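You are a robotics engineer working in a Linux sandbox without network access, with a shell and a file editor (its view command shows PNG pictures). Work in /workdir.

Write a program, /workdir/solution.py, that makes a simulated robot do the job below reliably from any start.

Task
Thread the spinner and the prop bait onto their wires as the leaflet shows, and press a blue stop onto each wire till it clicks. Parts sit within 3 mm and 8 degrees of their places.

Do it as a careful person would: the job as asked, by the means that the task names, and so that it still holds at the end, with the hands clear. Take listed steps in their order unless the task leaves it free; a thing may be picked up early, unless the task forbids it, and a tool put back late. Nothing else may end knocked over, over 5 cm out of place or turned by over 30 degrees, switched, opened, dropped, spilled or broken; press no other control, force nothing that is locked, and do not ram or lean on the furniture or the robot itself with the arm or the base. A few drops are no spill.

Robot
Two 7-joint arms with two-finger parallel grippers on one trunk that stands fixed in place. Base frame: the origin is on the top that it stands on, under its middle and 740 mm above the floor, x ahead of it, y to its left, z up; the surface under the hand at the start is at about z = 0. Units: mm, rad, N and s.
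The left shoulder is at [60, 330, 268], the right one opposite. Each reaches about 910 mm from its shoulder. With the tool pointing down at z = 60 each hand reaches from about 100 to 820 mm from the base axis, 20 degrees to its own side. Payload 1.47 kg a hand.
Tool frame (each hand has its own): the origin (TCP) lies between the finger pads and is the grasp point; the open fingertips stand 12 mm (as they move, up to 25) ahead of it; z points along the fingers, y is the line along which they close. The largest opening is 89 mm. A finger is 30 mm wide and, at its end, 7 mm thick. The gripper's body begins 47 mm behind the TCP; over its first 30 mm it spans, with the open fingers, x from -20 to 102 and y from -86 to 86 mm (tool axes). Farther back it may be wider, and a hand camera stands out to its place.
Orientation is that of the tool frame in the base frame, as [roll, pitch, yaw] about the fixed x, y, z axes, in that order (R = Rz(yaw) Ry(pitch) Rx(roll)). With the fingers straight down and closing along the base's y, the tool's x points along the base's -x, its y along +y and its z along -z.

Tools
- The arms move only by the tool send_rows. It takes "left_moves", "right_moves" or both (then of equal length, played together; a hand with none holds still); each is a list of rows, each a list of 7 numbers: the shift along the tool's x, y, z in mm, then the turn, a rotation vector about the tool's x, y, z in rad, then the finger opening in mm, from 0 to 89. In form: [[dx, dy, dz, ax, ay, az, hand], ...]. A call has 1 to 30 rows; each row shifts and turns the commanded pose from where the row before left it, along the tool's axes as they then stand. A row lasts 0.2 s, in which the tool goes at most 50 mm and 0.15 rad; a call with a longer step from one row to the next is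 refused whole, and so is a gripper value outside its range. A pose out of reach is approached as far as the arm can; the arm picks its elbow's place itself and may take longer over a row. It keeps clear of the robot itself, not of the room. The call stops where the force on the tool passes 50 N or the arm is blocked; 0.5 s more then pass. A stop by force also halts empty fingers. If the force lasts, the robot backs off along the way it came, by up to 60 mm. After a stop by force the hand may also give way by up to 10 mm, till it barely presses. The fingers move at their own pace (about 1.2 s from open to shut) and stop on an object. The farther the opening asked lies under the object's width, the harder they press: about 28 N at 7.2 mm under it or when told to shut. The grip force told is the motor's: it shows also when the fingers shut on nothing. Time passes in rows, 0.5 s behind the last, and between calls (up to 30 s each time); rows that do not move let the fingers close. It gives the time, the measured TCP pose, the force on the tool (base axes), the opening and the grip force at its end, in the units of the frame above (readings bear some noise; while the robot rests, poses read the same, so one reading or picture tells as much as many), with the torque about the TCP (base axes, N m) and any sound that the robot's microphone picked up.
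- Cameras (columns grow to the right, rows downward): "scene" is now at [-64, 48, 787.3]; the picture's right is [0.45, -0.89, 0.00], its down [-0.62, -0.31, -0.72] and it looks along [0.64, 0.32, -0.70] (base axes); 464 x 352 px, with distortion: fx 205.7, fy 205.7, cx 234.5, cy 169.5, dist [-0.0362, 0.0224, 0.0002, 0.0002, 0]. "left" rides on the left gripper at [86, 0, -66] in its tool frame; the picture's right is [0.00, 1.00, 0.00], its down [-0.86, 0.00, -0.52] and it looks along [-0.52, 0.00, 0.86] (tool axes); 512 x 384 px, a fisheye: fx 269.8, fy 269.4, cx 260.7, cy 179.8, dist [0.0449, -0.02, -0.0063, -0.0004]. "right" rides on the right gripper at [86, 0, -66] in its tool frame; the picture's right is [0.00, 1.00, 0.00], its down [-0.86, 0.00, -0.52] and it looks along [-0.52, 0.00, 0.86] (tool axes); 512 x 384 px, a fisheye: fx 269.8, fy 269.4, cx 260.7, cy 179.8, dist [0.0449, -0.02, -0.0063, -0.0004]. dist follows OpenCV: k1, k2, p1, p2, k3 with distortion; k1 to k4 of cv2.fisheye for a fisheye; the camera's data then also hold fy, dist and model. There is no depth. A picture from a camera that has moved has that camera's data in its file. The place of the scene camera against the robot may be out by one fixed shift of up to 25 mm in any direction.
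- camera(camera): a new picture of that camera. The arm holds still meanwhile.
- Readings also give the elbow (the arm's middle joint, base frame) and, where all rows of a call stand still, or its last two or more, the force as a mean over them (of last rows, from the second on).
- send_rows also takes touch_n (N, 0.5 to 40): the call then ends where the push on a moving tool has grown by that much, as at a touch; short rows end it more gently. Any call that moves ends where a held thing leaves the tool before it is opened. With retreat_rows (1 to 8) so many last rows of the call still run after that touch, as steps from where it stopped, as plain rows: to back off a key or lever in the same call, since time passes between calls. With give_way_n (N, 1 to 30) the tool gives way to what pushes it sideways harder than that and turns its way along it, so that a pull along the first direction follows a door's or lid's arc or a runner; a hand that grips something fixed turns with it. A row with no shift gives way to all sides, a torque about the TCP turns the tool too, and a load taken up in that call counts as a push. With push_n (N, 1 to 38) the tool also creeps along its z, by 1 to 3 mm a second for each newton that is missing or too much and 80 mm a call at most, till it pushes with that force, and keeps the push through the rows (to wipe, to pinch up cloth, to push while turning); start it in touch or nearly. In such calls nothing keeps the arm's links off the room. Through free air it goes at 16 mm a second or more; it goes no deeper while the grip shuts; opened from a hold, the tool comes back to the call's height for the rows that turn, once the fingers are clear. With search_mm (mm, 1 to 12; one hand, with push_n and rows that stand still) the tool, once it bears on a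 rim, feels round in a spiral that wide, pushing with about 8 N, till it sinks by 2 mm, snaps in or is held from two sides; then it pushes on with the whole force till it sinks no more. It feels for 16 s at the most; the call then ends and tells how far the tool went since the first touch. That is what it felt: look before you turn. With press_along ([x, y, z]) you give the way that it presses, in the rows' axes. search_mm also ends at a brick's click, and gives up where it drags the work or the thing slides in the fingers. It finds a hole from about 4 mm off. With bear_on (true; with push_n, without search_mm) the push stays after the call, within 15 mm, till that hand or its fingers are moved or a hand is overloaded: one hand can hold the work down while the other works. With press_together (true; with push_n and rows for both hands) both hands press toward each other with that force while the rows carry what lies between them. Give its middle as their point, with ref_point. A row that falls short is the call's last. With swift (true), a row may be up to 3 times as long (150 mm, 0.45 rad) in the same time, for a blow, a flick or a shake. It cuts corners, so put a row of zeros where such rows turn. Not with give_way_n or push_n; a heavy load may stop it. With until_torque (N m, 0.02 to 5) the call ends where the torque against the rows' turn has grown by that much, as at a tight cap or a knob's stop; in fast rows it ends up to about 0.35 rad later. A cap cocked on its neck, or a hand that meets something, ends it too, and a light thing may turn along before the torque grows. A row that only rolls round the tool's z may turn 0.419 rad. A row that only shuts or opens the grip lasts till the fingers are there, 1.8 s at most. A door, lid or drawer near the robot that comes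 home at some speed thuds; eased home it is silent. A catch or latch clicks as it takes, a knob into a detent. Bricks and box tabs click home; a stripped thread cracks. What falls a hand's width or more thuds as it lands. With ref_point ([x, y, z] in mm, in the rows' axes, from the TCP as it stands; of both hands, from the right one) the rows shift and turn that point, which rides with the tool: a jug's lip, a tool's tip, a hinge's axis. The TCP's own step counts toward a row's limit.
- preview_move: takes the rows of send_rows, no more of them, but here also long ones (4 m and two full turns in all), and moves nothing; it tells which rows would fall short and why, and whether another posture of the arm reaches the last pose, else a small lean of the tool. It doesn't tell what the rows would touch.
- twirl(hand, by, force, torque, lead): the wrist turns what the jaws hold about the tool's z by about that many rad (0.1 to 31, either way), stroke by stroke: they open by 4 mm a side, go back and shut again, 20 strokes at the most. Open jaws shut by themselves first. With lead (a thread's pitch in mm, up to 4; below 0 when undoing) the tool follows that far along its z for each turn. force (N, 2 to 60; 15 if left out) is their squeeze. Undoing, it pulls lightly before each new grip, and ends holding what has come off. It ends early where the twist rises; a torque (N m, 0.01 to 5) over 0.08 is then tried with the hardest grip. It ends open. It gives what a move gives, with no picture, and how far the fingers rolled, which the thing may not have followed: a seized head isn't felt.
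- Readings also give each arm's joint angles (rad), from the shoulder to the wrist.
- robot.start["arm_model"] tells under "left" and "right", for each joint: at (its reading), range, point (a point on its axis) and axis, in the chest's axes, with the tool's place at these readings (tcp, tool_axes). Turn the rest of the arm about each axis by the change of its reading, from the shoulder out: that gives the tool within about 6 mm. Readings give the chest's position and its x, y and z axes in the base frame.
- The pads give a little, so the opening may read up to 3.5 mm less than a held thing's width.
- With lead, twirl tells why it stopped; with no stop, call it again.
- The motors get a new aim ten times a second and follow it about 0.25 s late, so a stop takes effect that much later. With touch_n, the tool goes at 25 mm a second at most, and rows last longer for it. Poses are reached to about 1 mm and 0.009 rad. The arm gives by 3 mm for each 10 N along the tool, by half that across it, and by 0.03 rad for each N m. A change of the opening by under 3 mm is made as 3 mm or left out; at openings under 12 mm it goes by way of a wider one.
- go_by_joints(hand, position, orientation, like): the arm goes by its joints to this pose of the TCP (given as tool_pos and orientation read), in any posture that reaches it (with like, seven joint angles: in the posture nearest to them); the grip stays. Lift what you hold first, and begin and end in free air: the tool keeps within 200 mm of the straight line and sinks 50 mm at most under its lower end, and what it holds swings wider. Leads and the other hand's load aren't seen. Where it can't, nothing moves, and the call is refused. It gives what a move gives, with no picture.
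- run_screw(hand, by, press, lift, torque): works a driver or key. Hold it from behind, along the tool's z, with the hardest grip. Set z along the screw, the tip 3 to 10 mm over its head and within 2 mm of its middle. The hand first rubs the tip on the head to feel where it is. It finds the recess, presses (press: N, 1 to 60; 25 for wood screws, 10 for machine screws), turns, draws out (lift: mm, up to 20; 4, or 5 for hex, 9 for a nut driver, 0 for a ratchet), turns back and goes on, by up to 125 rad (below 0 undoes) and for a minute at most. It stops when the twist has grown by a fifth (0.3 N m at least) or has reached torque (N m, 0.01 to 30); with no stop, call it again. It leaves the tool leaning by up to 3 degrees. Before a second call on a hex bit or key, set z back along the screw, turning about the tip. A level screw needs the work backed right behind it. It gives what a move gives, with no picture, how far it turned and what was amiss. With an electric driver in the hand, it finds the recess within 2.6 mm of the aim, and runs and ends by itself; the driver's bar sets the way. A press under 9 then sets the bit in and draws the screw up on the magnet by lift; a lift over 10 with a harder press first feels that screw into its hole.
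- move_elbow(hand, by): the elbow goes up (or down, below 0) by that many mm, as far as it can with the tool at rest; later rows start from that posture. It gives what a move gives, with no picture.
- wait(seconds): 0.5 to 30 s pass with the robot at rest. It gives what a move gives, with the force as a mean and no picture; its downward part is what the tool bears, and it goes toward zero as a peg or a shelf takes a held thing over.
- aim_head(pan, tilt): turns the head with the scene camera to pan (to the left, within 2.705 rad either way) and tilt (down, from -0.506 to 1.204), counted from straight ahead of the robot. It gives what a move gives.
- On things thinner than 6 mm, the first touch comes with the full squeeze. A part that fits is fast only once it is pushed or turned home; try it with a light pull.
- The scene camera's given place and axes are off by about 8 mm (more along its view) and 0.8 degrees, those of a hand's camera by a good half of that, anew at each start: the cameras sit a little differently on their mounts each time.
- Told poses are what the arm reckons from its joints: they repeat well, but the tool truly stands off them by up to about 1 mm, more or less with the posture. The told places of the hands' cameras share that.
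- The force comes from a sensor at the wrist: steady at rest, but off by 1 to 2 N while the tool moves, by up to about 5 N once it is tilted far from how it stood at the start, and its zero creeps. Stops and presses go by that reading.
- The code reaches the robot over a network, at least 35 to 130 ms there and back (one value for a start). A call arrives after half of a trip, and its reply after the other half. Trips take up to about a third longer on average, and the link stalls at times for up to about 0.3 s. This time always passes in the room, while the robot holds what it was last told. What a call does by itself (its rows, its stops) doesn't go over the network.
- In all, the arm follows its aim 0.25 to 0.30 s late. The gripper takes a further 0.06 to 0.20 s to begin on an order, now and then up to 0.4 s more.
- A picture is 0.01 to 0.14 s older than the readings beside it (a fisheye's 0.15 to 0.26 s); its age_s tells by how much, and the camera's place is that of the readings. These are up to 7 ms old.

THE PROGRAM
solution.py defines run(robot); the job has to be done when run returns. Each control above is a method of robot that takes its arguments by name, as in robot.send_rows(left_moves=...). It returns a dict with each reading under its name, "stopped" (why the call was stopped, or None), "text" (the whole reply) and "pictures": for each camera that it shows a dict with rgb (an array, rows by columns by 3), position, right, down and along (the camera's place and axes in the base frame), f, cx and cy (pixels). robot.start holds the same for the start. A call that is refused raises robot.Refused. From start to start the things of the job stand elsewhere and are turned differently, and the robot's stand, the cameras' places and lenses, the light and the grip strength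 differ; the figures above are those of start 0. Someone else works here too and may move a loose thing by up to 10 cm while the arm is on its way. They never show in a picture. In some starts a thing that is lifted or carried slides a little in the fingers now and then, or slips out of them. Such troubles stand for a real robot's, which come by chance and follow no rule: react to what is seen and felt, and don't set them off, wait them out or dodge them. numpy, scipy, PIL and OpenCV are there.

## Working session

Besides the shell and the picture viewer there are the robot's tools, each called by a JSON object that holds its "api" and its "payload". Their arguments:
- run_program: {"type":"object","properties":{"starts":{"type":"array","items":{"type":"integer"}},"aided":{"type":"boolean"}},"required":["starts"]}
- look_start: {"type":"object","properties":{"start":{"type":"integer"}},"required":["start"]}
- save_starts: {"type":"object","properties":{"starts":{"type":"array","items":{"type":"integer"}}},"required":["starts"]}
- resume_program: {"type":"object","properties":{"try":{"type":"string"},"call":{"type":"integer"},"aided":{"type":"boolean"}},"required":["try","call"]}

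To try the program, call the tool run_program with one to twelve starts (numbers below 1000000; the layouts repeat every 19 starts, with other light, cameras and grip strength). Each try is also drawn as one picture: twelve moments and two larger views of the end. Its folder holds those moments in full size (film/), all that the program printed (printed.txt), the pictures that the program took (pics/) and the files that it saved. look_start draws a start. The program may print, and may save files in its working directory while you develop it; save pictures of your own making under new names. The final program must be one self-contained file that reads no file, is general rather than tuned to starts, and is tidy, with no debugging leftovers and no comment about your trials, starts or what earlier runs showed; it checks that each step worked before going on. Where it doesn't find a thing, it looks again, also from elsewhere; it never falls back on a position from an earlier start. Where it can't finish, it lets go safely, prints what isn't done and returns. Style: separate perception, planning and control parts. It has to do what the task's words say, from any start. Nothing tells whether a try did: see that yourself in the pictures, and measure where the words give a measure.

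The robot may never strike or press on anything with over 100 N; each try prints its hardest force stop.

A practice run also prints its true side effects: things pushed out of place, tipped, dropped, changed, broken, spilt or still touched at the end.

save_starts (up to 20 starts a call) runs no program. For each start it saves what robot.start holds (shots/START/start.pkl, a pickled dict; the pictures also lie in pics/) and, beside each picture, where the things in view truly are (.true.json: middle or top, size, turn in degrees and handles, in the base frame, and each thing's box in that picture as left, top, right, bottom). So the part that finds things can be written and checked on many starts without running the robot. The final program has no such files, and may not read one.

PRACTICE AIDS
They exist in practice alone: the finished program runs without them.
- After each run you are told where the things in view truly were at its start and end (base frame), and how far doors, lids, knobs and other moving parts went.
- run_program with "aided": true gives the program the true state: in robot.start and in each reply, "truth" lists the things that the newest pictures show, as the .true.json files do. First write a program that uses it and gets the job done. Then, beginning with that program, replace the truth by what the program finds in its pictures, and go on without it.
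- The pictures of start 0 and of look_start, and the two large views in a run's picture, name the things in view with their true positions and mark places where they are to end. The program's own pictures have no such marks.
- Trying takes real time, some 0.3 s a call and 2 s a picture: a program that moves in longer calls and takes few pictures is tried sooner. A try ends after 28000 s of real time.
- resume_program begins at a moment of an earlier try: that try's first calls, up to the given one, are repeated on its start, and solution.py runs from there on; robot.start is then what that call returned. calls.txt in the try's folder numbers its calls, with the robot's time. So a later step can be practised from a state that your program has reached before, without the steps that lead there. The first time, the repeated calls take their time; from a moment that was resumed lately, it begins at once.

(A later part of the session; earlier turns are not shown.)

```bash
            arm.move(arm.aim, opening=grasp.opening) if abs(arm.opening - grasp.opening) > 25 else None
            arm.move(grasp.aside, opening=grasp.opening, rest=2)
            views += [arm.look(), self.view_from(grasp.hover)]
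            seen = self.renew(part, views)
            if seen is None:
                return self.look_for(part.kind, views[-2:]) or self.search(part.kind, part.middle), None
            part = seen
        return part, None

    def holds(self, grasp):
        return -4.0 < self.arm.opening - grasp.width < 3.0

    def take(self, part, grasp):
        """Closes on the part and lifts it. Gives its pose in the tool frame, or None if the hand has not got it."""
        arm = self.arm
        if abs(arm.opening - grasp.opening) > 2:
            arm.grip(grasp.opening)
        arm.place(grasp.hover.toward(grasp.tool, 0.3))
        aim = arm.aim.shifted(grasp.tool.p - grasp.hover.toward(grasp.tool, 0.3).p)
        if not arm.move(aim, step=4.0, touch_n=4):
            DBG('touched', arm.pose.p - grasp.tool.p, arm.force)
            if arm.pose.p[2] > grasp.tool.p[2] + 3.5:
                arm.move(grasp.hover, step=10)
                return None
            arm.shift(1.5 * UP)
        arm.grip(0)
        held = arm.pose.inverse() @ grasp.tool @ grasp.held
        held = replace(held, p=held.p - held.apply(part.kind.grip_height * UP) * [0, 1, 0])
        DBG('closed', arm.opening, arm.pose.p - grasp.tool.p)
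        if self.holds(grasp):
            arm.move(grasp.hover, step=10, rest=2)
        if not self.holds(grasp):
            arm.grip(grasp.opening)
            arm.move(grasp.hover, step=10)
            return None
        self.scene.loose.remove(part)
        return find_in_hand(part.kind, held, arm.look(), self.scene) or held

    # ---- threading ----

    def line_up(self, kind, held, grasp, wire):
        """Brings the part over its wire by what the camera shows of both. Gives (held, plan), or None."""
        arm = self.arm
        for _ in range(3):
            plan = self.planner().threading(kind, held, grasp.opening, wire)[0]
            if plan is None:
                raise Unfinished("the arm finds no way onto the wire")
            DBG('thread plan', round(math.degrees(azimuth_of(facing(plan.lookouts[0])))), round(math.degrees(wrap(plan.yaw - self.scene.holder.yaw))), plan.lowest, plan.posture.round(1))
            close = arm.aim.gap(plan.lookouts[0])[0] < 130 and arm.aim.gap(plan.lookouts[0])[1] < 0.1
            if not (close and arm.aim.p[2] > plan.lookouts[0].p[2] - 5 or self.travel(plan.lookouts[0], plan.posture)):
                continue
            views = [self.view_from(pose) for pose in plan.lookouts]
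            if not self.holds(grasp):
                return None
            for view in views:
                held = find_in_hand(kind, held, view, self.scene) or held
            before = self.scene.holder
            if not self.follow_holder(views) and not self.follow_holder(self.wide_views_of_holder()):
                raise Unfinished("the wire holder was not found again")
            distance, angle = before.pose.gap(self.scene.holder.pose)
            if distance < 5 and angle < 0.06 and arm.aim.gap(plan.lookouts[1])[0] < 5:
                return held, replace(plan, yaw=plan.yaw + wrap(self.scene.holder.yaw - before.yaw))
        raise Unfinished("the hand did not get over the wire")

    def wide_views_of_holder(self):
        place = self.scene.holder.pose.p
        radial = azimuth_of(place - self.arm.kinematics.shoulder)
        return self.views_of(place, [(radial + 1.0, 0.25), (radial - 1.0, 0.25), (radial, 0.35)], SURVEY_HEIGHT + 50)

    def foot_height(self, held):
        return (self.arm.pose @ held).p[2]

    def lower(self, held, to, step):
        """Lets the part's foot down to a height, giving way sideways. True if nothing stopped it."""
        for _ in range(4):
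            before = self.foot_height(held)
            if self.arm.shift((to - before) * UP, step=step, touch_n=6, give_way_n=1):
                return True
            DBG('  stopped at', round(self.foot_height(held), 1), self.arm.force)
            if before - self.foot_height(held) < 0.8:
                break
            step = 1.0
        return False

    def feels_wire(self):
        """Whether a small step along the jaws' line meets the wire, as it does only within the bore."""
        arm = self.arm
        arm.move(rest=2)
        start, along = arm.aim, arm.aim.R[:, 1]
        for side in (1, -1):
            before = arm.force
            arm.move(start.shifted(2.6 * side * along), step=1.3, rest=2)
            push = (before - arm.force) @ along * side
            arm.move(start, rest=2)
            DBG('  feel', round(push, 1))
            if push > 1.3:
                return True
        return False

    def enter(self, kind, held, plan, wire, offset):
        """One try at getting the wire into the bore. Leaves the part on the wire (True) or over it."""
        arm, holder = self.arm, self.scene.holder
        over = self.planner().over_wires(kind, held, wire, plan.yaw).shifted(offset)
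        start = holding(held, holder.on_wire(wire, wire.tip + 6), plan.yaw).shifted(offset)
        arm.move(over)
        if arm.place(start):
            DBG_TRUTH(self, kind, held, wire)
            passed = self.lower(held, max(plan.lowest + 2 * (kind is not STOP), wire.tip - 14) - 2 * (kind is STOP), 1.0)
            DBG('enter', passed, ((arm.pose @ held).p - holder.on_wire(wire, wire.tip)).round(1), arm.force)
            if not passed:
                arm.shift(1.5 * UP)
            if (passed or self.foot_height(held) < wire.tip - 2) and self.feels_wire():
                return True
        arm.shift((over.p[2] - arm.aim.p[2]) * UP, step=8)
        return False

    def thread(self, kind, held, grasp, wire):
        """Threads a held part and lets go of it. False if the part was lost on the way."""
        arm = self.arm
        for offsets in THREADING_OFFSETS:
            lined_up = self.line_up(kind, held, grasp, wire)
            if lined_up is None:
                return False
            held, plan = lined_up
            ahead = facing(arm.aim)
            if any(self.enter(kind, held, plan, wire, x * ahead + y * np.cross(UP, ahead)) for x, y in offsets):
                break
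        else:
            raise Unfinished("the wire did not go into the bore")
        seat = wire.tip - STOP_DEPTH if kind is STOP else self.scene.stack_top(wire)
        if kind is not STOP:
            self.lower(held, plan.lowest + 3, 4.0)
            if plan.lowest < seat + 1:
                self.arm.shift((seat - 3 - self.foot_height(held)) * UP, step=1.0, touch_n=3, give_way_n=1)
        DBG('seated', round(self.foot_height(held) - seat, 1), arm.force)
        arm.grip(grasp.opening)
        self.scene.stacks[wire].append(Part(kind, Pose(np.array([wire.offset, 0, seat]),
                                                       turn(UP * (plan.yaw - self.scene.holder.yaw)))))
        arm.shift((wire.tip + 8 - self.foot_height(held)) * UP, step=15)
        return True

    def press_stop(self, wire):
        """Presses the stop with the shut fingertips until it clicks."""
        arm = self.arm
        for _ in range(3):
            stroke = self.planner().pressing(wire)
            arm.move(raised(arm.aim), opening=0)
            if stroke is None or not self.travel(stroke.poses[0], stroke.posture):
                continue
            before = self.scene.holder
            if not self.follow_holder([self.view_from(pose) for pose in stroke.poses[:2]]):
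                self.follow_holder(self.wide_views_of_holder())
                continue
            if before.pose.gap(self.scene.holder.pose)[0] > 15:
                continue
            top = self.scene.holder.on_wire(wire, wire.tip - STOP_DEPTH + STOP.height + tip_reach(0))
            arm.move(stroke.poses[2])
            arm.place(Pose(top + 9 * UP, arm.aim.R))
            arm.heard.clear()
            free = arm.force[2]
            arm.shift(-14 * UP, step=1.0, touch_n=5)
            DBG('press touch', arm.pose.p - top, arm.force)
            for _ in range(8):
                if arm.heard or arm.force[2] - free > 30 or arm.pose.p[2] < top[2] - 4:
                    break
                arm.aim = arm.aim.shifted(0 * UP)
                arm.shift(-1.5 * UP, rest=2)
                DBG('press', arm.pose.p - top, arm.force)
            clicked = any("snap" in sound or "click" in sound for sound in arm.heard)
            arm.shift(30 * UP, step=10)
            if clicked:
                return
        raise Unfinished("the stop did not click")

    # ---- the steps ----

    def do_step(self, kind, wire):
        part = self.choose(kind) or self.search(kind)
        for _ in range(10):
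            if part is None:
                raise Unfinished("the part was not found")
            part, grasp = self.reach_for(part, wire)
            held = grasp and self.take(part, grasp)
            if not held:
                continue
            if self.thread(kind, held, grasp, wire):
                if kind is STOP:
                    self.press_stop(wire)
                return
            DBG('LOST')
            part = self.search(kind, part.middle)
        raise Unfinished("the part could not be brought to its wire")

    def run(self):
        try:
            self.park_other_arm()
            self.first_survey()
            while self.steps_left:
                DBG('=====', self.steps_left[0][0].name, self.steps_left[0][1].name, self.arm.reading["time"])
                self.do_step(*self.steps_left[0])
                self.steps_left.pop(0)
            print("Both lures are threaded, and both stops clicked.")
        except Unfinished as reason:
            left = ", ".join(f"{kind.name} on the {wire.name}" for kind, wire in self.steps_left)
            print(f"Not done: {left}. Stopped because {reason}.")
        self.rise()


THREADING_OFFSETS = (((0, 0),), ((0, 0), (2.5, 0), (-2.5, 0)), ((0, 2.5), (0, -2.5), (4.5, 0), (-4.5, 0)),
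                     ((3, 3), (-3, 3), (-3, -3), (3, -3)))


def run(robot):
    Job(robot).run()
EOF
python - <<'EOF'
s=open('/workdir/src/h_find.py').read()
s=s.replace('''def hidden_for(''','''def find_scene(views, shoulder, finger_views):
    """All but the parts; None if the holder is not in the views. Also refines the camera's seat."""
    centre = np.mean([view.camera.p for view in views], 0) + [40, 0, 0]
    fine, coarse = Plan(views, centre, 440, 2.0), Plan(views, centre, 440, 3.0)
    holder = find_holder(fine, np.arange(0, math.pi, 0.04))
    if holder is None:
        return None
    scene = Scene(holder, [], None, find_leaflet(coarse), find_cloth(coarse))
    scene.holder = orient_holder(measure_holder(scene, views)[0], views)
    scene.holder = measure_holder(scene, views, finger_views)[0]
    scene.boards, scene.other_board = find_boards(fine)
    return scene


def find_holder_again(scene, views):
    """The holder where it was or, if it has been moved, near by; None if the views do not show it."""
    if not views:
        return None
    holder, support = measure_holder(scene, views)
    DBG('support', support)
    if support < 45:
        found = find_holder(Plan(views, scene.holder.pose.p, 220, 2.0), scene.holder.yaw + np.arange(-1.5, 1.5, 0.04))
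        if found:
            holder, support = measure_holder(replace(scene, holder=found), views)
    return holder if support >= 45 else None


def hidden_for(''')
open('/workdir/src/h_find.py','w').write(s)
s=open('/workdir/src/e_view.py').read()
s=s.replace('''    @property
    def camera(self):''','''    def afresh(self):
        """The same view without the maps that were worked out before the camera was known."""
        return View(self.picture, self.tool, self.opening, self.eye)

    @property
    def camera(self):''').replace('''        self.raw = np.asarray(picture["rgb"])''','''        self.picture = picture
        self.raw = np.asarray(picture["rgb"])''')
open('/workdir/src/e_view.py','w').write(s)
EOF
cat > hooks.py <<'EOF'
"""development hooks: DBG lines in the sources are stripped from the final file"""
np.set_printoptions(precision=1,suppress=True,linewidth=220)
LOG=[]; VIEWS=[]; STATE={}
def DBG(*a):
    LOG.append(' '.join(str(x) for x in a))
    if STATE.get('file'): STATE['file'].write(f"[{STATE.get('calls',0)}] "+LOG[-1]+'\n'); STATE['file'].flush()
    elif STATE.get('echo'): print(LOG[-1])
def DBG_VIEW(v):
    VIEWS.append(dict(pic=v.picture,tool=(v.tool.p,v.tool.R),opening=v.opening,mount=(v.eye.mount.p,v.eye.mount.R),gains=v.eye.gains,truth=STATE.get('truth'),call=STATE.get('calls')))
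    DBG('view',len(VIEWS)-1)
def DBG_SCENE(job):
    s=job.scene; m=CAMERA_MOUNT.inverse()@job.arm.eye.mount
    DBG('mount',m.p,rotvec_of(m.R)*1000,'holder',s.holder.pose.p,round(math.degrees(s.holder.yaw),1),'boards',len(s.boards),s.other_board is not None,s.leaflet is not None)
    DBG([(p.kind.name,p.middle.round().tolist(),round(p.axis[2].item(),1)) for p in s.loose])
def DBG_GRASP(job,part,g):
    if g is None: DBG('no grasp',part.middle,part.axis); return
    DBG('grasp',part.middle,'az',round(math.degrees(azimuth_of(facing(g.tool)))),'lean',round(math.degrees(math.asin(g.tool.R[2,0]))),'Lt',round(math.degrees(angle_between(g.held.R[:,2],-UP))),'pad',g.held.apply(part.kind.grip_height*UP),'op',g.opening,g.posture)
def DBG_TRUTH(job,kind,held,wire): pass
class Spy:
    def __init__(s,r): s._r=r; s.start=r.start; s.Refused=r.Refused
    def __getattr__(s,n):
        f=getattr(s._r,n)
        def g(**k):
            STATE['calls']=STATE.get('calls',0)+1; r=f(**k)
            if n=='camera': STATE['truth']=r.get('truth')
            return r
        return g
def dev_run(robot,main):
    STATE['file']=open('dbg.txt','w'); t=time.time()
    try: main(Spy(robot))
    finally:
        DBG('real time',round(time.time()-t)); pickle.dump(VIEWS,open('views.pkl','wb'))
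EOF
cat > dev.py <<'EOF'
"""development helpers: loads the sources into one namespace"""
import glob,pickle,json,os,sys,time
for _f in sorted(glob.glob('/workdir/src/*.py'))+['/workdir/hooks.py']:
    exec(compile(open(_f).read(),_f,'exec'))
def load(f): return pickle.load(open(f,'rb'))
CAMERA_PLACE=CAMERA_MOUNT.p
EOF
cat > solution.py <<'EOF'
exec(open('/workdir/dev.py').read())
_main=run
def run(robot): dev_run(robot,_main)
EOF
cat > tmp/pl1.py <<'EOF'
exec(open('/workdir/dset.py').read()); STATE['echo']=1
import pickle
def scene_of(s):
    A=views_of(s); A[0].eye.mount=CAMERA_MOUNT; F=A[:3]; V=A[3:11]; seat_camera(A[0].eye,F)
    sc=find_scene(V,None,F); STATE['echo']=0; sc.loose=find_parts([k for k,w in STEPS],V,sc); STATE['echo']=1
    return sc
for s in map(int,sys.argv[1:]):
    sc=scene_of(s); d=load(f'shots/{s%19}/start.pkl'); K=Kinematics(d['arm_model']['left'],Pose(np.array(d['chest position']),np.array(d['chest axes']).T)); q=np.array(d['left_joint angles'])
    print('start',s,round(math.degrees(sc.holder.yaw)))
    for kind,wire in STEPS:
        p=[p for p in sc.loose if p.kind is kind][0]; t0=time.time(); g=Planner(K,sc,q,p).grasp(p,wire); print('%14s'%kind.name,end=' '); DBG_GRASP(None,p,g); sc.loose.remove(p)
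        if g:
            t1=time.time(); q=g.posture; th,c=Planner(K,sc,q).threading(kind,g.held,g.opening,wire); print('        az',round(math.degrees(azimuth_of(facing(th.lookouts[0])))),'yaw',round(math.degrees(wrap(th.yaw-sc.holder.yaw))),'above seat',round(th.lowest-sc.stack_top(wire)),round(c,1),th.posture,round(t1-t0,1),round(time.time()-t1,1),Planner(K,sc,q).swing_is_clear(th.posture)); q=th.posture
        sc.stacks[wire].append(Part(kind,Pose(np.array([wire.offset,0,sc.stack_top(wire)]),np.eye(3))))
EOF
python tmp/pl1.py 3
```

```text
start 3 171
     propeller grasp [424.798 236.386  26.   ] az 58 lean 46 Lt 46 pad [-11.252   0.     21.079] op 24.5 [ 0.288 -0.388  0.376  2.357 -0.693  1.293  1.888]
        az -9 yaw -180 above seat 24 3.1 [ 0.417 -0.969 -0.851  2.724 -0.613  0.469 -0.124] 2.2 0.5 True
         skirt grasp [693.338 270.68   26.011] az -5 lean 46 Lt 46 pad [-8.     0.    17.948] op 28.4 [ 0.206  0.081 -0.112  2.12   0.036  0.138 -0.028]
        az 31 yaw -135 above seat 50 2.6 [-0.041 -0.432  0.017  2.527 -0.879  0.471  1.201] 1.2 0.3 True
    white bead grasp [715.15  354.053   7.   ] az 62 lean 46 Lt 46 pad [-11.252  -0.     21.195] op 28.2 [ 0.168  0.408  0.039  1.503 -0.882  1.14   1.637]
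        az -22 yaw 105 above seat 12 2.2 [-0.596 -0.047 -0.205  2.126 -2.198 -0.948  1.429] 2.4 0.5 True
 bullet weight grasp [892.134 425.12   13.5  ] az -8 lean 46 Lt 46 pad [-8.     0.    17.939] op 28 [-0.513  0.958  0.732  0.936 -0.48   0.623 -0.145]
        az 28 yaw -135 above seat 39 2.5 [-0.725 -0.569  0.674  2.609 -0.003  0.256  0.49 ] 1.6 0.4 True
  striped body grasp [336.844 286.544  36.   ] az -54 lean 46 Lt 46 pad [-8.    -0.    17.943] op 38.2 [-0.679 -0.401  0.013  2.512 -2.269 -1.232  1.14 ]
        az -18 yaw -135 above seat 0 1.6 [-0.576 -0.111 -0.211  2.185 -2.208 -0.885  1.492] 2.9 0.4 True
      red bead grasp [688.314 325.561   7.   ] az 60 lean 46 Lt 46 pad [-11.252   0.     21.195] op 28.2 [ 0.217  0.314  0.042  1.632 -0.891  1.123  1.673]
        az 21 yaw 150 above seat 20 2.3 [ 0.968 -0.775 -0.892  2.501 -1.414  0.821  1.257] 1.7 0.5 True
      red bead grasp [609.816 579.986   7.   ] az 39 lean 46 Lt 46 pad [-11.252  -0.     21.195] op 28.2 [ 1.252 -0.52  -1.466  2.087 -1.397  0.704  1.252]
        az 31 yaw -180 above seat 0 1.7 [ 0.471 -0.939 -0.395  2.77  -1.124  0.871  1.262] 2.8 0.5 True
 spinner blade no grasp [806.973 400.366  21.591] [-0.286 -0.033  0.958]
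          head grasp [837.568 520.664  12.5  ] az 14 lean 46 Lt 46 pad [-9.13  -0.    19.048] op 39.2 [-0.278  0.636  0.05   1.317 -0.06   0.386  0.037]
        az 34 yaw 0 above seat 0 2.0 [ 0.224 -0.858 -0.176  2.776 -0.947  0.746  1.224] 2.1 0.2 True
    white bead grasp [647.224 215.322   7.   ] az 19 lean 46 Lt 46 pad [-11.252   0.     21.195] op 28.2 [ 0.341  0.01  -0.057  2.081 -0.928  0.544  1.308]
        az 25 yaw -165 above seat 0 1.4 [ 1.049 -0.788 -0.887  2.489 -1.438  0.945  1.366] 1.5 0.5 True
     propeller grasp [370.291 268.66   18.182] az 59 lean 34 Lt 34 pad [-11.182  -0.     21.01 ] op 24.5 [ 1.035 -0.651 -0.305  2.454 -0.755  1.519  1.947]
        az -9 yaw -180 above seat 0 1.5 [ 0.431 -0.811 -0.741  2.569 -0.439  0.689 -0.169] 1.3 0.1 True
          stop grasp [611.288 227.216   7.   ] az -11 lean 46 Lt 46 pad [-11.252  -0.     21.137] op 26.1 [ 0.315 -0.162 -0.14   2.391 -0.096  0.108  0.074]
        az -19 yaw -180 above seat 6 1.2 [ 0.697 -0.523 -0.73   2.578 -0.154  0.213 -0.296] 1.8 0.4 True
          stop grasp [619.984 661.506   7.   ] az 31 lean 46 Lt 46 pad [-11.252  -0.     21.137] op 26.1 [-0.456  0.127 -0.077  2.063  0.037  0.15  -0.029]
        az 37 yaw -165 above seat 4 1.7 [ 0.303 -0.33   0.09   2.387  2.224 -0.852 -1.552] 1.8 0.4 True
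```

```bash
cd /workdir && ls && wc -l src/*.py && cat dev.py hooks.py solution.py
```

```text
__pycache__
datalib.py
dev.py
dset.py
explib.py
hooks.py
mont.py
mont2.py
pics
runs
shots
solution.py
src
start0
tmp
tools_truth.py
view.py
  110 src/a_geometry.py
   26 src/b_camera.py
   58 src/c_hand.py
  119 src/d_things.py
  147 src/d_zfixtures.py
  170 src/e_view.py
  157 src/f_fit.py
   59 src/g_plan.py
  364 src/h_find.py
   71 src/k_kinematics.py
   61 src/l_space.py
  259 src/m_planner.py
  105 src/p_arm.py
  376 src/q_job.py
 2082 total
"""development helpers: loads the sources into one namespace"""
import glob,pickle,json,os,sys,time
for _f in sorted(glob.glob('/workdir/src/*.py'))+['/workdir/hooks.py']:
    exec(compile(open(_f).read(),_f,'exec'))
def load(f): return pickle.load(open(f,'rb'))
CAMERA_PLACE=CAMERA_MOUNT.p
"""development hooks: DBG lines in the sources are stripped from the final file"""
np.set_printoptions(precision=1,suppress=True,linewidth=220)
LOG=[]; VIEWS=[]; STATE={}
def DBG(*a):
    LOG.append(' '.join(str(x) for x in a))
    if STATE.get('file'): STATE['file'].write(f"[{STATE.get('calls',0)}] "+LOG[-1]+'\n'); STATE['file'].flush()
    elif STATE.get('echo'): print(LOG[-1])
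def DBG_VIEW(v):
    VIEWS.append(dict(pic=v.picture,tool=(v.tool.p,v.tool.R),opening=v.opening,mount=(v.eye.mount.p,v.eye.mount.R),gains=v.eye.gains,truth=STATE.get('truth'),call=STATE.get('calls')))
    DBG('view',len(VIEWS)-1)
def DBG_SCENE(job):
    s=job.scene; m=CAMERA_MOUNT.inverse()@job.arm.eye.mount
    DBG('mount',m.p,rotvec_of(m.R)*1000,'holder',s.holder.pose.p,round(math.degrees(s.holder.yaw),1),'boards',len(s.boards),s.other_board is not None,s.leaflet is not None)
    DBG([(p.kind.name,p.middle.round().tolist(),round(p.axis[2].item(),1)) for p in s.loose])
def DBG_GRASP(job,part,g):
    if g is None: DBG('no grasp',part.middle,part.axis); return
    DBG('grasp',part.middle,'az',round(math.degrees(azimuth_of(facing(g.tool)))),'lean',round(math.degrees(math.asin(g.tool.R[2,0]))),'Lt',round(math.degrees(angle_between(g.held.R[:,2],-UP))),'pad',g.held.apply(part.kind.grip_height*UP),'op',g.opening,g.posture)
def DBG_TRUTH(job,kind,held,wire): pass
class Spy:
    def __init__(s,r): s._r=r; s.start=r.start; s.Refused=r.Refused
    def __getattr__(s,n):
        f=getattr(s._r,n)
        def g(**k):
            STATE['calls']=STATE.get('calls',0)+1; r=f(**k)
            if n=='camera': STATE['truth']=r.get('truth')
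            return r
        return g
def dev_run(robot,main):
    STATE['file']=open('dbg.txt','w'); t=time.time()
    try: main(Spy(robot))
    finally:
        DBG('real time',round(time.time()-t)); pickle.dump(VIEWS,open('views.pkl','wb'))
exec(open('/workdir/dev.py').read())
_main=run
def run(robot): dev_run(robot,_main)
```

```bash
cd /workdir && cat src/a_geometry.py src/b_camera.py src/c_hand.py src/d_things.py src/d_zfixtures.py
```

```text
"""Threads a spinner and a prop bait onto the two wires of their holder and caps both wires.

The file has five parts: geometry, the models of the parts, perception, planning and control.
Lengths are in mm, angles in rad, forces in N; places are in the robot's base frame.
"""
import itertools
import math
from dataclasses import dataclass, field, replace
from functools import cached_property

import cv2
import numpy as np
from scipy import ndimage
from scipy.optimize import least_squares
from scipy.spatial import ConvexHull, cKDTree
from scipy.spatial.transform import Rotation

# ======================================================================================
# Geometry
# ======================================================================================

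UP = np.array([0.0, 0.0, 1.0])


def unit(v):
    v = np.asarray(v, float)
    return v / np.maximum(np.linalg.norm(v, axis=-1, keepdims=True), 1e-12)


def norm(v):
    return float(np.linalg.norm(v))


def wrap(angle, period=2 * math.pi):
    return (angle + period / 2) % period - period / 2


def heading(azimuth):
    return np.array([math.cos(azimuth), math.sin(azimuth), 0.0])


def azimuth_of(v):
    return math.atan2(v[1], v[0])


def angle_between(a, b):
    return math.acos(float(np.clip(unit(a) @ unit(b), -1, 1)))


def turn(rotvec):
    return cv2.Rodrigues(np.asarray(rotvec, float))[0]


def rotvec_of(matrix):
    return Rotation.from_matrix(matrix).as_rotvec()


def turn_onto(a, b):
    """The least turn that takes direction a to direction b."""
    axis = np.cross(a, b)
    if norm(axis) < 1e-9:
        return np.eye(3) if np.dot(a, b) > 0 else turn(frame_along(a)[:, 0] * math.pi)
    return turn(unit(axis) * angle_between(a, b))


def frame_along(z, hint=(1.0, 0.0, 0.0)):
    """Axes whose third is z and whose first lies as near to the hint as it can."""
    z = unit(z)
    x = np.asarray(hint, float) - z * (z @ hint)
    if norm(x) < 1e-3:
        x = np.cross(z, [0.0, 1.0, 0.0]) if abs(z[1]) < 0.9 else np.cross(z, UP)
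    x = unit(x)
    return np.column_stack([x, np.cross(z, x), z])


def tool_axes(azimuth, lean):
    """Tool axes with level jaws, the fingers leaning toward the azimuth and the camera on that side."""
    h = heading(azimuth)
    z = h * math.sin(lean) - UP * math.cos(lean)
    x = h * math.cos(lean) + UP * math.sin(lean)
    return np.column_stack([x, np.cross(z, x), z])


@dataclass(frozen=True)
class Pose:
    p: np.ndarray
    R: np.ndarray

    def __matmul__(self, other):
        return Pose(self.p + self.R @ other.p, self.R @ other.R)

    def inverse(self):
        return Pose(-self.R.T @ self.p, self.R.T)

    def apply(self, points):
        return np.asarray(points) @ self.R.T + self.p

    def local(self, points):
        return (np.asarray(points) - self.p) @ self.R

    def shifted(self, by):
        return Pose(self.p + by, self.R)

    def toward(self, other, share):
        return Pose(self.p + (other.p - self.p) * share,
                    self.R @ turn(rotvec_of(self.R.T @ other.R) * share))

    def gap(self, other):
        """Distance and angle to another pose."""
        return norm(other.p - self.p), norm(rotvec_of(self.R.T @ other.R))


@dataclass(frozen=True)
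class Lens:
    """OpenCV's fisheye model."""
    focal: np.ndarray
    centre: np.ndarray
    dist: np.ndarray

    def _radius(self, theta):
        t2 = theta * theta
        k = self.dist
        return theta * (1 + t2 * (k[0] + t2 * (k[1] + t2 * (k[2] + t2 * k[3]))))

    def project(self, points):
        off_axis = np.maximum(np.hypot(points[..., 0], points[..., 1]), 1e-9)
        theta = np.arctan2(off_axis, points[..., 2])
        radius = self._radius(np.minimum(theta, 1.25)) + 3 * np.maximum(theta - 1.25, 0)
        return points[..., :2] * (radius / off_axis)[..., None] * self.focal + self.centre

    def rays(self, pixels):
        xy = (np.asarray(pixels, float) - self.centre) / self.focal
        radius = np.maximum(np.linalg.norm(xy, axis=-1), 1e-9)
        theta = np.linspace(0, 1.25, 800)
        theta = np.interp(radius, self._radius(theta), theta)
        return np.concatenate([xy * (np.sin(theta) / radius)[..., None], np.cos(theta)[..., None]], -1)

# ======================================================================================
# Models of the hand and of the things
# ======================================================================================

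CAMERA_PITCH = 0.544
CAMERA_MOUNT = Pose(np.array([86.7, 0.0, -66.65]),
                    turn([0.0, -CAMERA_PITCH, 0.0]) @ turn([0.0, 0.0, math.pi / 2]))
PAD_HALF_WIDTH = 15.0


def tip_reach(opening):
    """How far the fingertips stand ahead of the TCP: they ride on 55 mm links."""
    return math.sqrt(55.0 ** 2 - (opening / 2 - 9.6) ** 2) - 30.0


def finger_boxes(opening):
    """Both fingers with their links, as (low corner, high corner) in the tool frame."""
    y, tip = opening / 2, tip_reach(opening)
    side = [((-15, y, tip - 40), (15, y + 7, tip - 0.7)),
            ((-9, y, tip - 40), (9, y + 14, tip - 11)),
            ((-13, y, tip - 58), (13, y + 30, tip - 38)),
            ((-13, 0, -75), (13, min(y + 53, 86), tip - 56))]
    mirrored = [((lo[0], -hi[1], lo[2]), (hi[0], -lo[1], hi[2])) for lo, hi in side]
    return np.array(side + mirrored, float)


def finger_outline(opening):
    """Points on the fingers' outline as the hand's camera sees it, and the outline's directions there."""
    y, tip = opening / 2, tip_reach(opening)
    lines = [((10, y, tip - 1.7), (-11, y, tip - 1.7), 8), ((-15, y, tip - 4), (-15, y, tip - 30), 8),
             ((15, y + 6, tip - 2.3), (15, y + 3, tip - 2.3), 3), ((15, y + 7, tip - 9), (15, y + 7, tip - 2), 4)]
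    if opening < 60:
        lines.append(((7, y + 14, tip - 27), (7, y + 14, tip - 20), 4))
    points, directions = [], []
    for side, (a, b, count) in itertools.product((1, -1), lines):
        a, b = np.multiply(a, [1, side, 1]), np.multiply(b, [1, side, 1])
        points.append(np.linspace(a, b, count))
        directions.append(np.tile(unit(b - a) * side, (count, 1)))
    return np.vstack(points), np.vstack(directions)


PALM_BOXES = np.array([((-22, -56, -77), (22, 56, -47)),
                       ((-38, -56, -185), (40, 56, -77)),
                       ((-58, -24, -119), (-30, 24, -78)),
                       ((40, -8, -125), (80, 8, -85)),
                       ((70, -18, -102), (112, 18, -62))], float)


def box_corners(boxes):
    pick = np.array(list(itertools.product((0, 1), repeat=3)))
    return boxes[:, pick, np.arange(3)]


def box_distance(points, boxes):
    """Each point's signed distance from the nearest box."""
    out = np.abs(points[..., None, :] - boxes.mean(1)) - (boxes[:, 1] - boxes[:, 0]) / 2
    return (np.linalg.norm(np.maximum(out, 0), axis=-1) + np.minimum(out.max(-1), 0)).min(-1)


def lathe(*profile, around=18):
    """Points on a body of revolution about z, from (height, radius) pairs."""
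    a = np.linspace(0, 2 * math.pi, around, endpoint=False)
    return np.vstack([np.column_stack([r * np.cos(a), r * np.sin(a), np.full(around, z)]) for z, r in profile])


def leaf(root, tip, width, twist=0.0, taper=0.0, bulge=0.0):
    """Points on an oval blade from its root to its tip."""
    along = (np.array(tip, float) - root) / 2
    across = turn(unit(along) * twist) @ [0.0, width / 2, 0.0]
    normal = unit(np.cross(along, across))
    a = np.linspace(0, 2 * math.pi, 24, endpoint=False)[:, None]
    rim = np.cos(a) * along + np.sin(a) * (1 + taper * np.cos(a)) * across
    return np.vstack([rim, 0.6 * rim[::2] + bulge * normal]) + root + along


@dataclass(frozen=True, eq=False)
class Kind:
    """A kind of part. Its frame has z along the bore, upward as threaded, with the origin at the foot."""
    name: str
    colour: str
    pieces: tuple               # convex pieces in the part's colour
    height: float
    grip_height: float
    grip_width: float
    marks: tuple = ()           # convex pieces that are white, grey or black
    mouths: tuple = (1, -1)     # the ends at which the bore can be seen: top, foot
    either_way_up: bool = False
    yaw_period: float = 0.0     # 0 where the turn about the bore cannot be seen
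    winged: bool = False        # the jaws must close across the part's x
    usual_match: float = 0.86   # how well its outline can be expected to fit
    rest_tilt: float = 0.0      # about the part's y, when it stands on a flat top

    @cached_property
    def outline(self):
        return np.vstack(self.pieces + self.marks)

    @cached_property
    def middle(self):
        return (self.outline.min(0) + self.outline.max(0)) / 2

    @cached_property
    def radius(self):
        return float(np.linalg.norm(self.outline - self.middle, axis=1).max())

    @cached_property
    def colour_centre(self):
        """The middle of what shows in the part's colour."""
        sizes = [ConvexHull(piece, qhull_options="QJ").area for piece in self.pieces]
        return np.average([piece.mean(0) for piece in self.pieces], axis=0, weights=sizes)

    @cached_property
    def skin(self):
        """Points about 2 mm apart all over the part."""
        points = [self.outline]
        for piece in self.pieces + self.marks:
            corners = piece[ConvexHull(piece, qhull_options="QJ").simplices]
            shares = np.random.default_rng(0).dirichlet(np.ones(3), 40)
            points.append((shares @ corners).reshape(-1, 3))
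        points = np.vstack(points)
        return points[np.unique(np.round(points / 1.8), axis=0, return_index=True)[1]]


def bead(name, colour, radius):
    shape = lathe(*[(7 + z, radius * math.sqrt(1 - (z / 9.4) ** 2)) for z in (-7, -5, -2.6, 0, 2.6, 5, 7)])
    return Kind(name, colour, (shape,), 14, 7, 14.2, either_way_up=True)


HUB = lathe((0, 5.5), (12, 5.5))
RED_BEAD = bead("red bead", "red", 7.1)
WHITE_BEAD = bead("white bead", "plain", 7.5)
STOP = Kind("stop", "blue", (lathe((0, 5.9), (11.5, 5.9), (13.2, 5.3), (14, 4.2)),), 14, 7, 12.1, mouths=(-1,))
BULLET = Kind("bullet weight", "brass", (lathe((0, 6.8), (2, 7.2), (14, 7.2), (21, 6.4), (27, 4.9)),), 27, 12, 14)
HEAD = Kind("head", "yellow", (lathe((0, 11.2), (2, 12.4), (12, 12.5), (17, 11.2), (21.5, 8.8), (25, 5.5)),),
            25, 10, 25.2, yaw_period=math.pi,
            marks=tuple(lathe((12, 4), (13.4, 3.6), around=10)[:, [0, 2, 1]] * [1, s, 1] + 10.5 * UP for s in (1, -1)))
BODY = Kind("striped body", "green",
            (lathe((0, 5.5), (8, 8.3), (19, 11.2), (30, 12.5), (42, 12.5), (47, 11.6), (48, 10.3)),), 48, 32, 24.2)
SKIRT = Kind("skirt", "orange", (lathe((0, 12.8), (12, 12.0), (22, 10.0), (30, 7.6)),), 42, 36, 14.4,
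             marks=(lathe((30, 6.3), (42, 6.3)),), mouths=(), usual_match=0.7)
BLADE = Kind("spinner blade", "brass", (HUB, leaf((5.5, 0, 10), (34, 0, -17.5), 24, taper=0.18, bulge=1.5)),
             12, 6, 10.5, yaw_period=2 * math.pi, winged=True, rest_tilt=-0.40)
PROPELLER = Kind("propeller", "plain", (HUB,) + tuple(leaf((5 * s, 0, 6), (27.3 * s, 0, 6), 13.5, 0.55 * s * s, 0.1)
                                                    for s in (1, -1)),
                 12, 7, 10.5, either_way_up=True, yaw_period=math.pi, winged=True)
KINDS = (RED_BEAD, WHITE_BEAD, STOP, BULLET, HEAD, BODY, SKIRT, BLADE, PROPELLER)


@dataclass(frozen=True, eq=False)
class Part:
    """A part as it was seen: its pose, how much of its outline the pictures bear out, and the fit's cost."""
    kind: Kind
    pose: Pose
    match: float = 1.0
    cost: float = 0.0

    @property
    def middle(self):
        return self.pose.apply(self.kind.middle)

    @property
    def axis(self):
        return self.pose.R[:, 2]

    @property
    def skin(self):
        return self.pose.apply(self.kind.skin)

    @property
    def upright(self):
        return (abs(self.axis[2]) if self.kind.either_way_up else self.axis[2]) > 0.6

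    @property
    def both_ways(self):
        """The poses in which the part may count as the right way up."""
        flip = Pose(self.kind.height * UP, turn([math.pi, 0, 0]))
        return (self.pose, self.pose @ flip) if self.kind.either_way_up else (self.pose,)


def grid_points(xs, ys, zs):
    return np.stack(np.meshgrid(xs, ys, zs), -1).reshape(-1, 3).astype(float)


def slab_points(half_length, half_width, top, cell=2.5):
    return grid_points(np.linspace(-half_length, half_length, int(2 * half_length / cell) + 1),
                       np.linspace(-half_width, half_width, int(2 * half_width / cell) + 1), [top])


@dataclass(frozen=True)
class Wire:
    name: str
    offset: float       # along the holder
    tip: float


SPINNER, PROP_BAIT = WIRES = Wire("spinner", -50, 162), Wire("prop bait", 50, 176)
STEPS = ((PROPELLER, PROP_BAIT), (SKIRT, SPINNER), (WHITE_BEAD, PROP_BAIT), (BULLET, SPINNER), (BODY, PROP_BAIT),
         (RED_BEAD, SPINNER), (RED_BEAD, PROP_BAIT), (BLADE, SPINNER), (HEAD, PROP_BAIT), (WHITE_BEAD, SPINNER),
         (PROPELLER, PROP_BAIT), (STOP, SPINNER), (STOP, PROP_BAIT))
STOP_DEPTH = 7.0        # how far a stop reaches down over its wire's tip


@dataclass(frozen=True)
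class Holder:
    """The wires' plate. Its x runs from the spinner's wire to the prop bait's; the labels lie toward -y."""
    pose: Pose
    HALF = (90.0, 40.0)
    TOP = 14.0
    SEAT = 40.0

    @property
    def yaw(self):
        return azimuth_of(self.pose.R[:, 0])

    def on_wire(self, wire, z):
        return self.pose.apply([wire.offset, 0.0, 0.0]) + np.multiply.outer(z, UP)

    def covers(self, places, margin=0.0):
        return (np.abs(self.pose.local(places)[..., :2]) < np.add(self.HALF, margin)).all(-1)

    @property
    def faces(self):
        corners = np.array([(1, 1, 0), (-1, 1, 0), (-1, -1, 0), (1, -1, 0)]) * [self.HALF[0] + 1.5, self.HALF[1] + 1.5, 0]
        return [self.pose.apply(corners + z * UP) for z in (0, self.TOP / 2, self.TOP)]

    def wire_points(self, wire):
        return self.on_wire(wire, np.arange(self.SEAT - 10, wire.tip + 1, 2.0))

    @property
    def points(self):
        clamps = [slab_points(13, 10, z) + [wire.offset, 0, 0] for wire in WIRES for z in (22, 30)]
        return self.pose.apply(np.vstack([slab_points(*self.HALF, self.TOP)] + clamps))


@dataclass(frozen=True)
class Board:
    """A parts board with its pins, x along its length."""
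    pose: Pose
    pins: tuple
    pin_top: float
    HALF = (125.0, 62.5)
    TOP = 12.0
    STUB = 5.0                  # each pin stands in a stub this high
    PROPELLER_SEAT = 8.0        # and a propeller sits this high on its pin
    PATTERNS = ((((-95, 30), (-95, -30), (-33, 12), (30.5, 30), (30.5, -30), (94, 30), (94, -30)), 42.0),
                (((-95, 30), (-95, -30), (93, 30), (93, -30), (-29, 0), (32, 0)), 28.0))

    def covers(self, places, margin=0.0):
        return (np.abs(self.pose.local(places)[..., :2]) < np.add(self.HALF, margin)).all(-1)

    def pin_places(self, z):
        return self.pose.apply(np.array([(x, y, z) for x, y in self.pins], float))

    @property
    def points(self):
        pins = [self.pin_places(z) for z in np.arange(self.TOP, self.pin_top + 1, 2.0)]
        stubs = [self.pin_places(self.TOP + self.STUB) + 3.5 * heading(a) for a in np.arange(6)]
        return np.vstack([self.pose.apply(slab_points(*self.HALF, self.TOP))] + pins + stubs)


@dataclass(frozen=True)
class OtherBoard:
    """A board of another job, full of brass spacers that could pass for parts of this one."""
    pose: Pose
    HALF = (114.0, 51.0)

    def covers(self, places):
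        return (np.abs(self.pose.local(places)[..., :2]) < self.HALF).all(-1)

    @property
    def points(self):
        x, y = self.HALF
        return self.pose.apply(np.vstack([slab_points(x, y, Board.TOP)] + [
            slab_points(x - 12, y - 14, z, 5.0) for z in (28, 45, 62)]))


@dataclass(frozen=True)
class Leaflet:
    """The standing leaflet. The origin is the middle of its front edge, and y leads in under it."""
    pose: Pose
    HALF_WIDTH = 210.0
    RIDGE = (141.0, 265.0)

    @property
    def faces(self):
        w, (depth, height) = self.HALF_WIDTH + 4, self.RIDGE
        slopes = [[(-w, y, 0), (w, y, 0), (w, depth, height), (-w, depth, height)] for y in (-3, 195)]
        return [self.pose.apply(np.array(corners, float)) for corners in slopes + [
            [(-w, -3, 0), (w, -3, 0), (w, 195, 0), (-w, 195, 0)]]]

    @property
    def points(self):
        x, share, _ = grid_points(np.arange(-self.HALF_WIDTH, self.HALF_WIDTH + 1, 4), np.linspace(0, 1, 76), [0]).T
        return self.pose.apply(np.column_stack([x, share * self.RIDGE[0], share * self.RIDGE[1]]))


@dataclass
class Scene:
    """All that is known to be on the bench."""
    holder: Holder
    boards: list
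    other_board: OtherBoard
    leaflet: Leaflet
    clutter: np.ndarray                             # points on things that have no part in the job
    loose: list = field(default_factory=list)       # parts that wait to be threaded
    stacks: dict = field(default_factory=lambda: {wire: [] for wire in WIRES})      # parts in the holder's frame

    def ground(self, places):
        return np.max([top.TOP * top.covers(places) for top in self.boards + [self.holder]], 0)

    def stack_top(self, wire):
        return Holder.SEAT + sum(part.kind.height for part in self.stacks[wire])

    def threaded(self, wires=WIRES):
        return [replace(part, pose=self.holder.pose @ part.pose) for wire in wires for part in self.stacks[wire]]

    def obstacles(self, but=None):
        """Points on everything but one part."""
        things = [self.holder, self.leaflet, self.other_board] + self.boards
        points = [thing.points for thing in things if thing] + [self.clutter]
        points += [self.holder.wire_points(wire) for wire in WIRES]
        points += [part.skin for part in self.loose if part is not but]
        points += [self.holder.pose.apply(part.skin) for wire in WIRES for part in self.stacks[wire] if part is not but]
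        return np.vstack(points)
```

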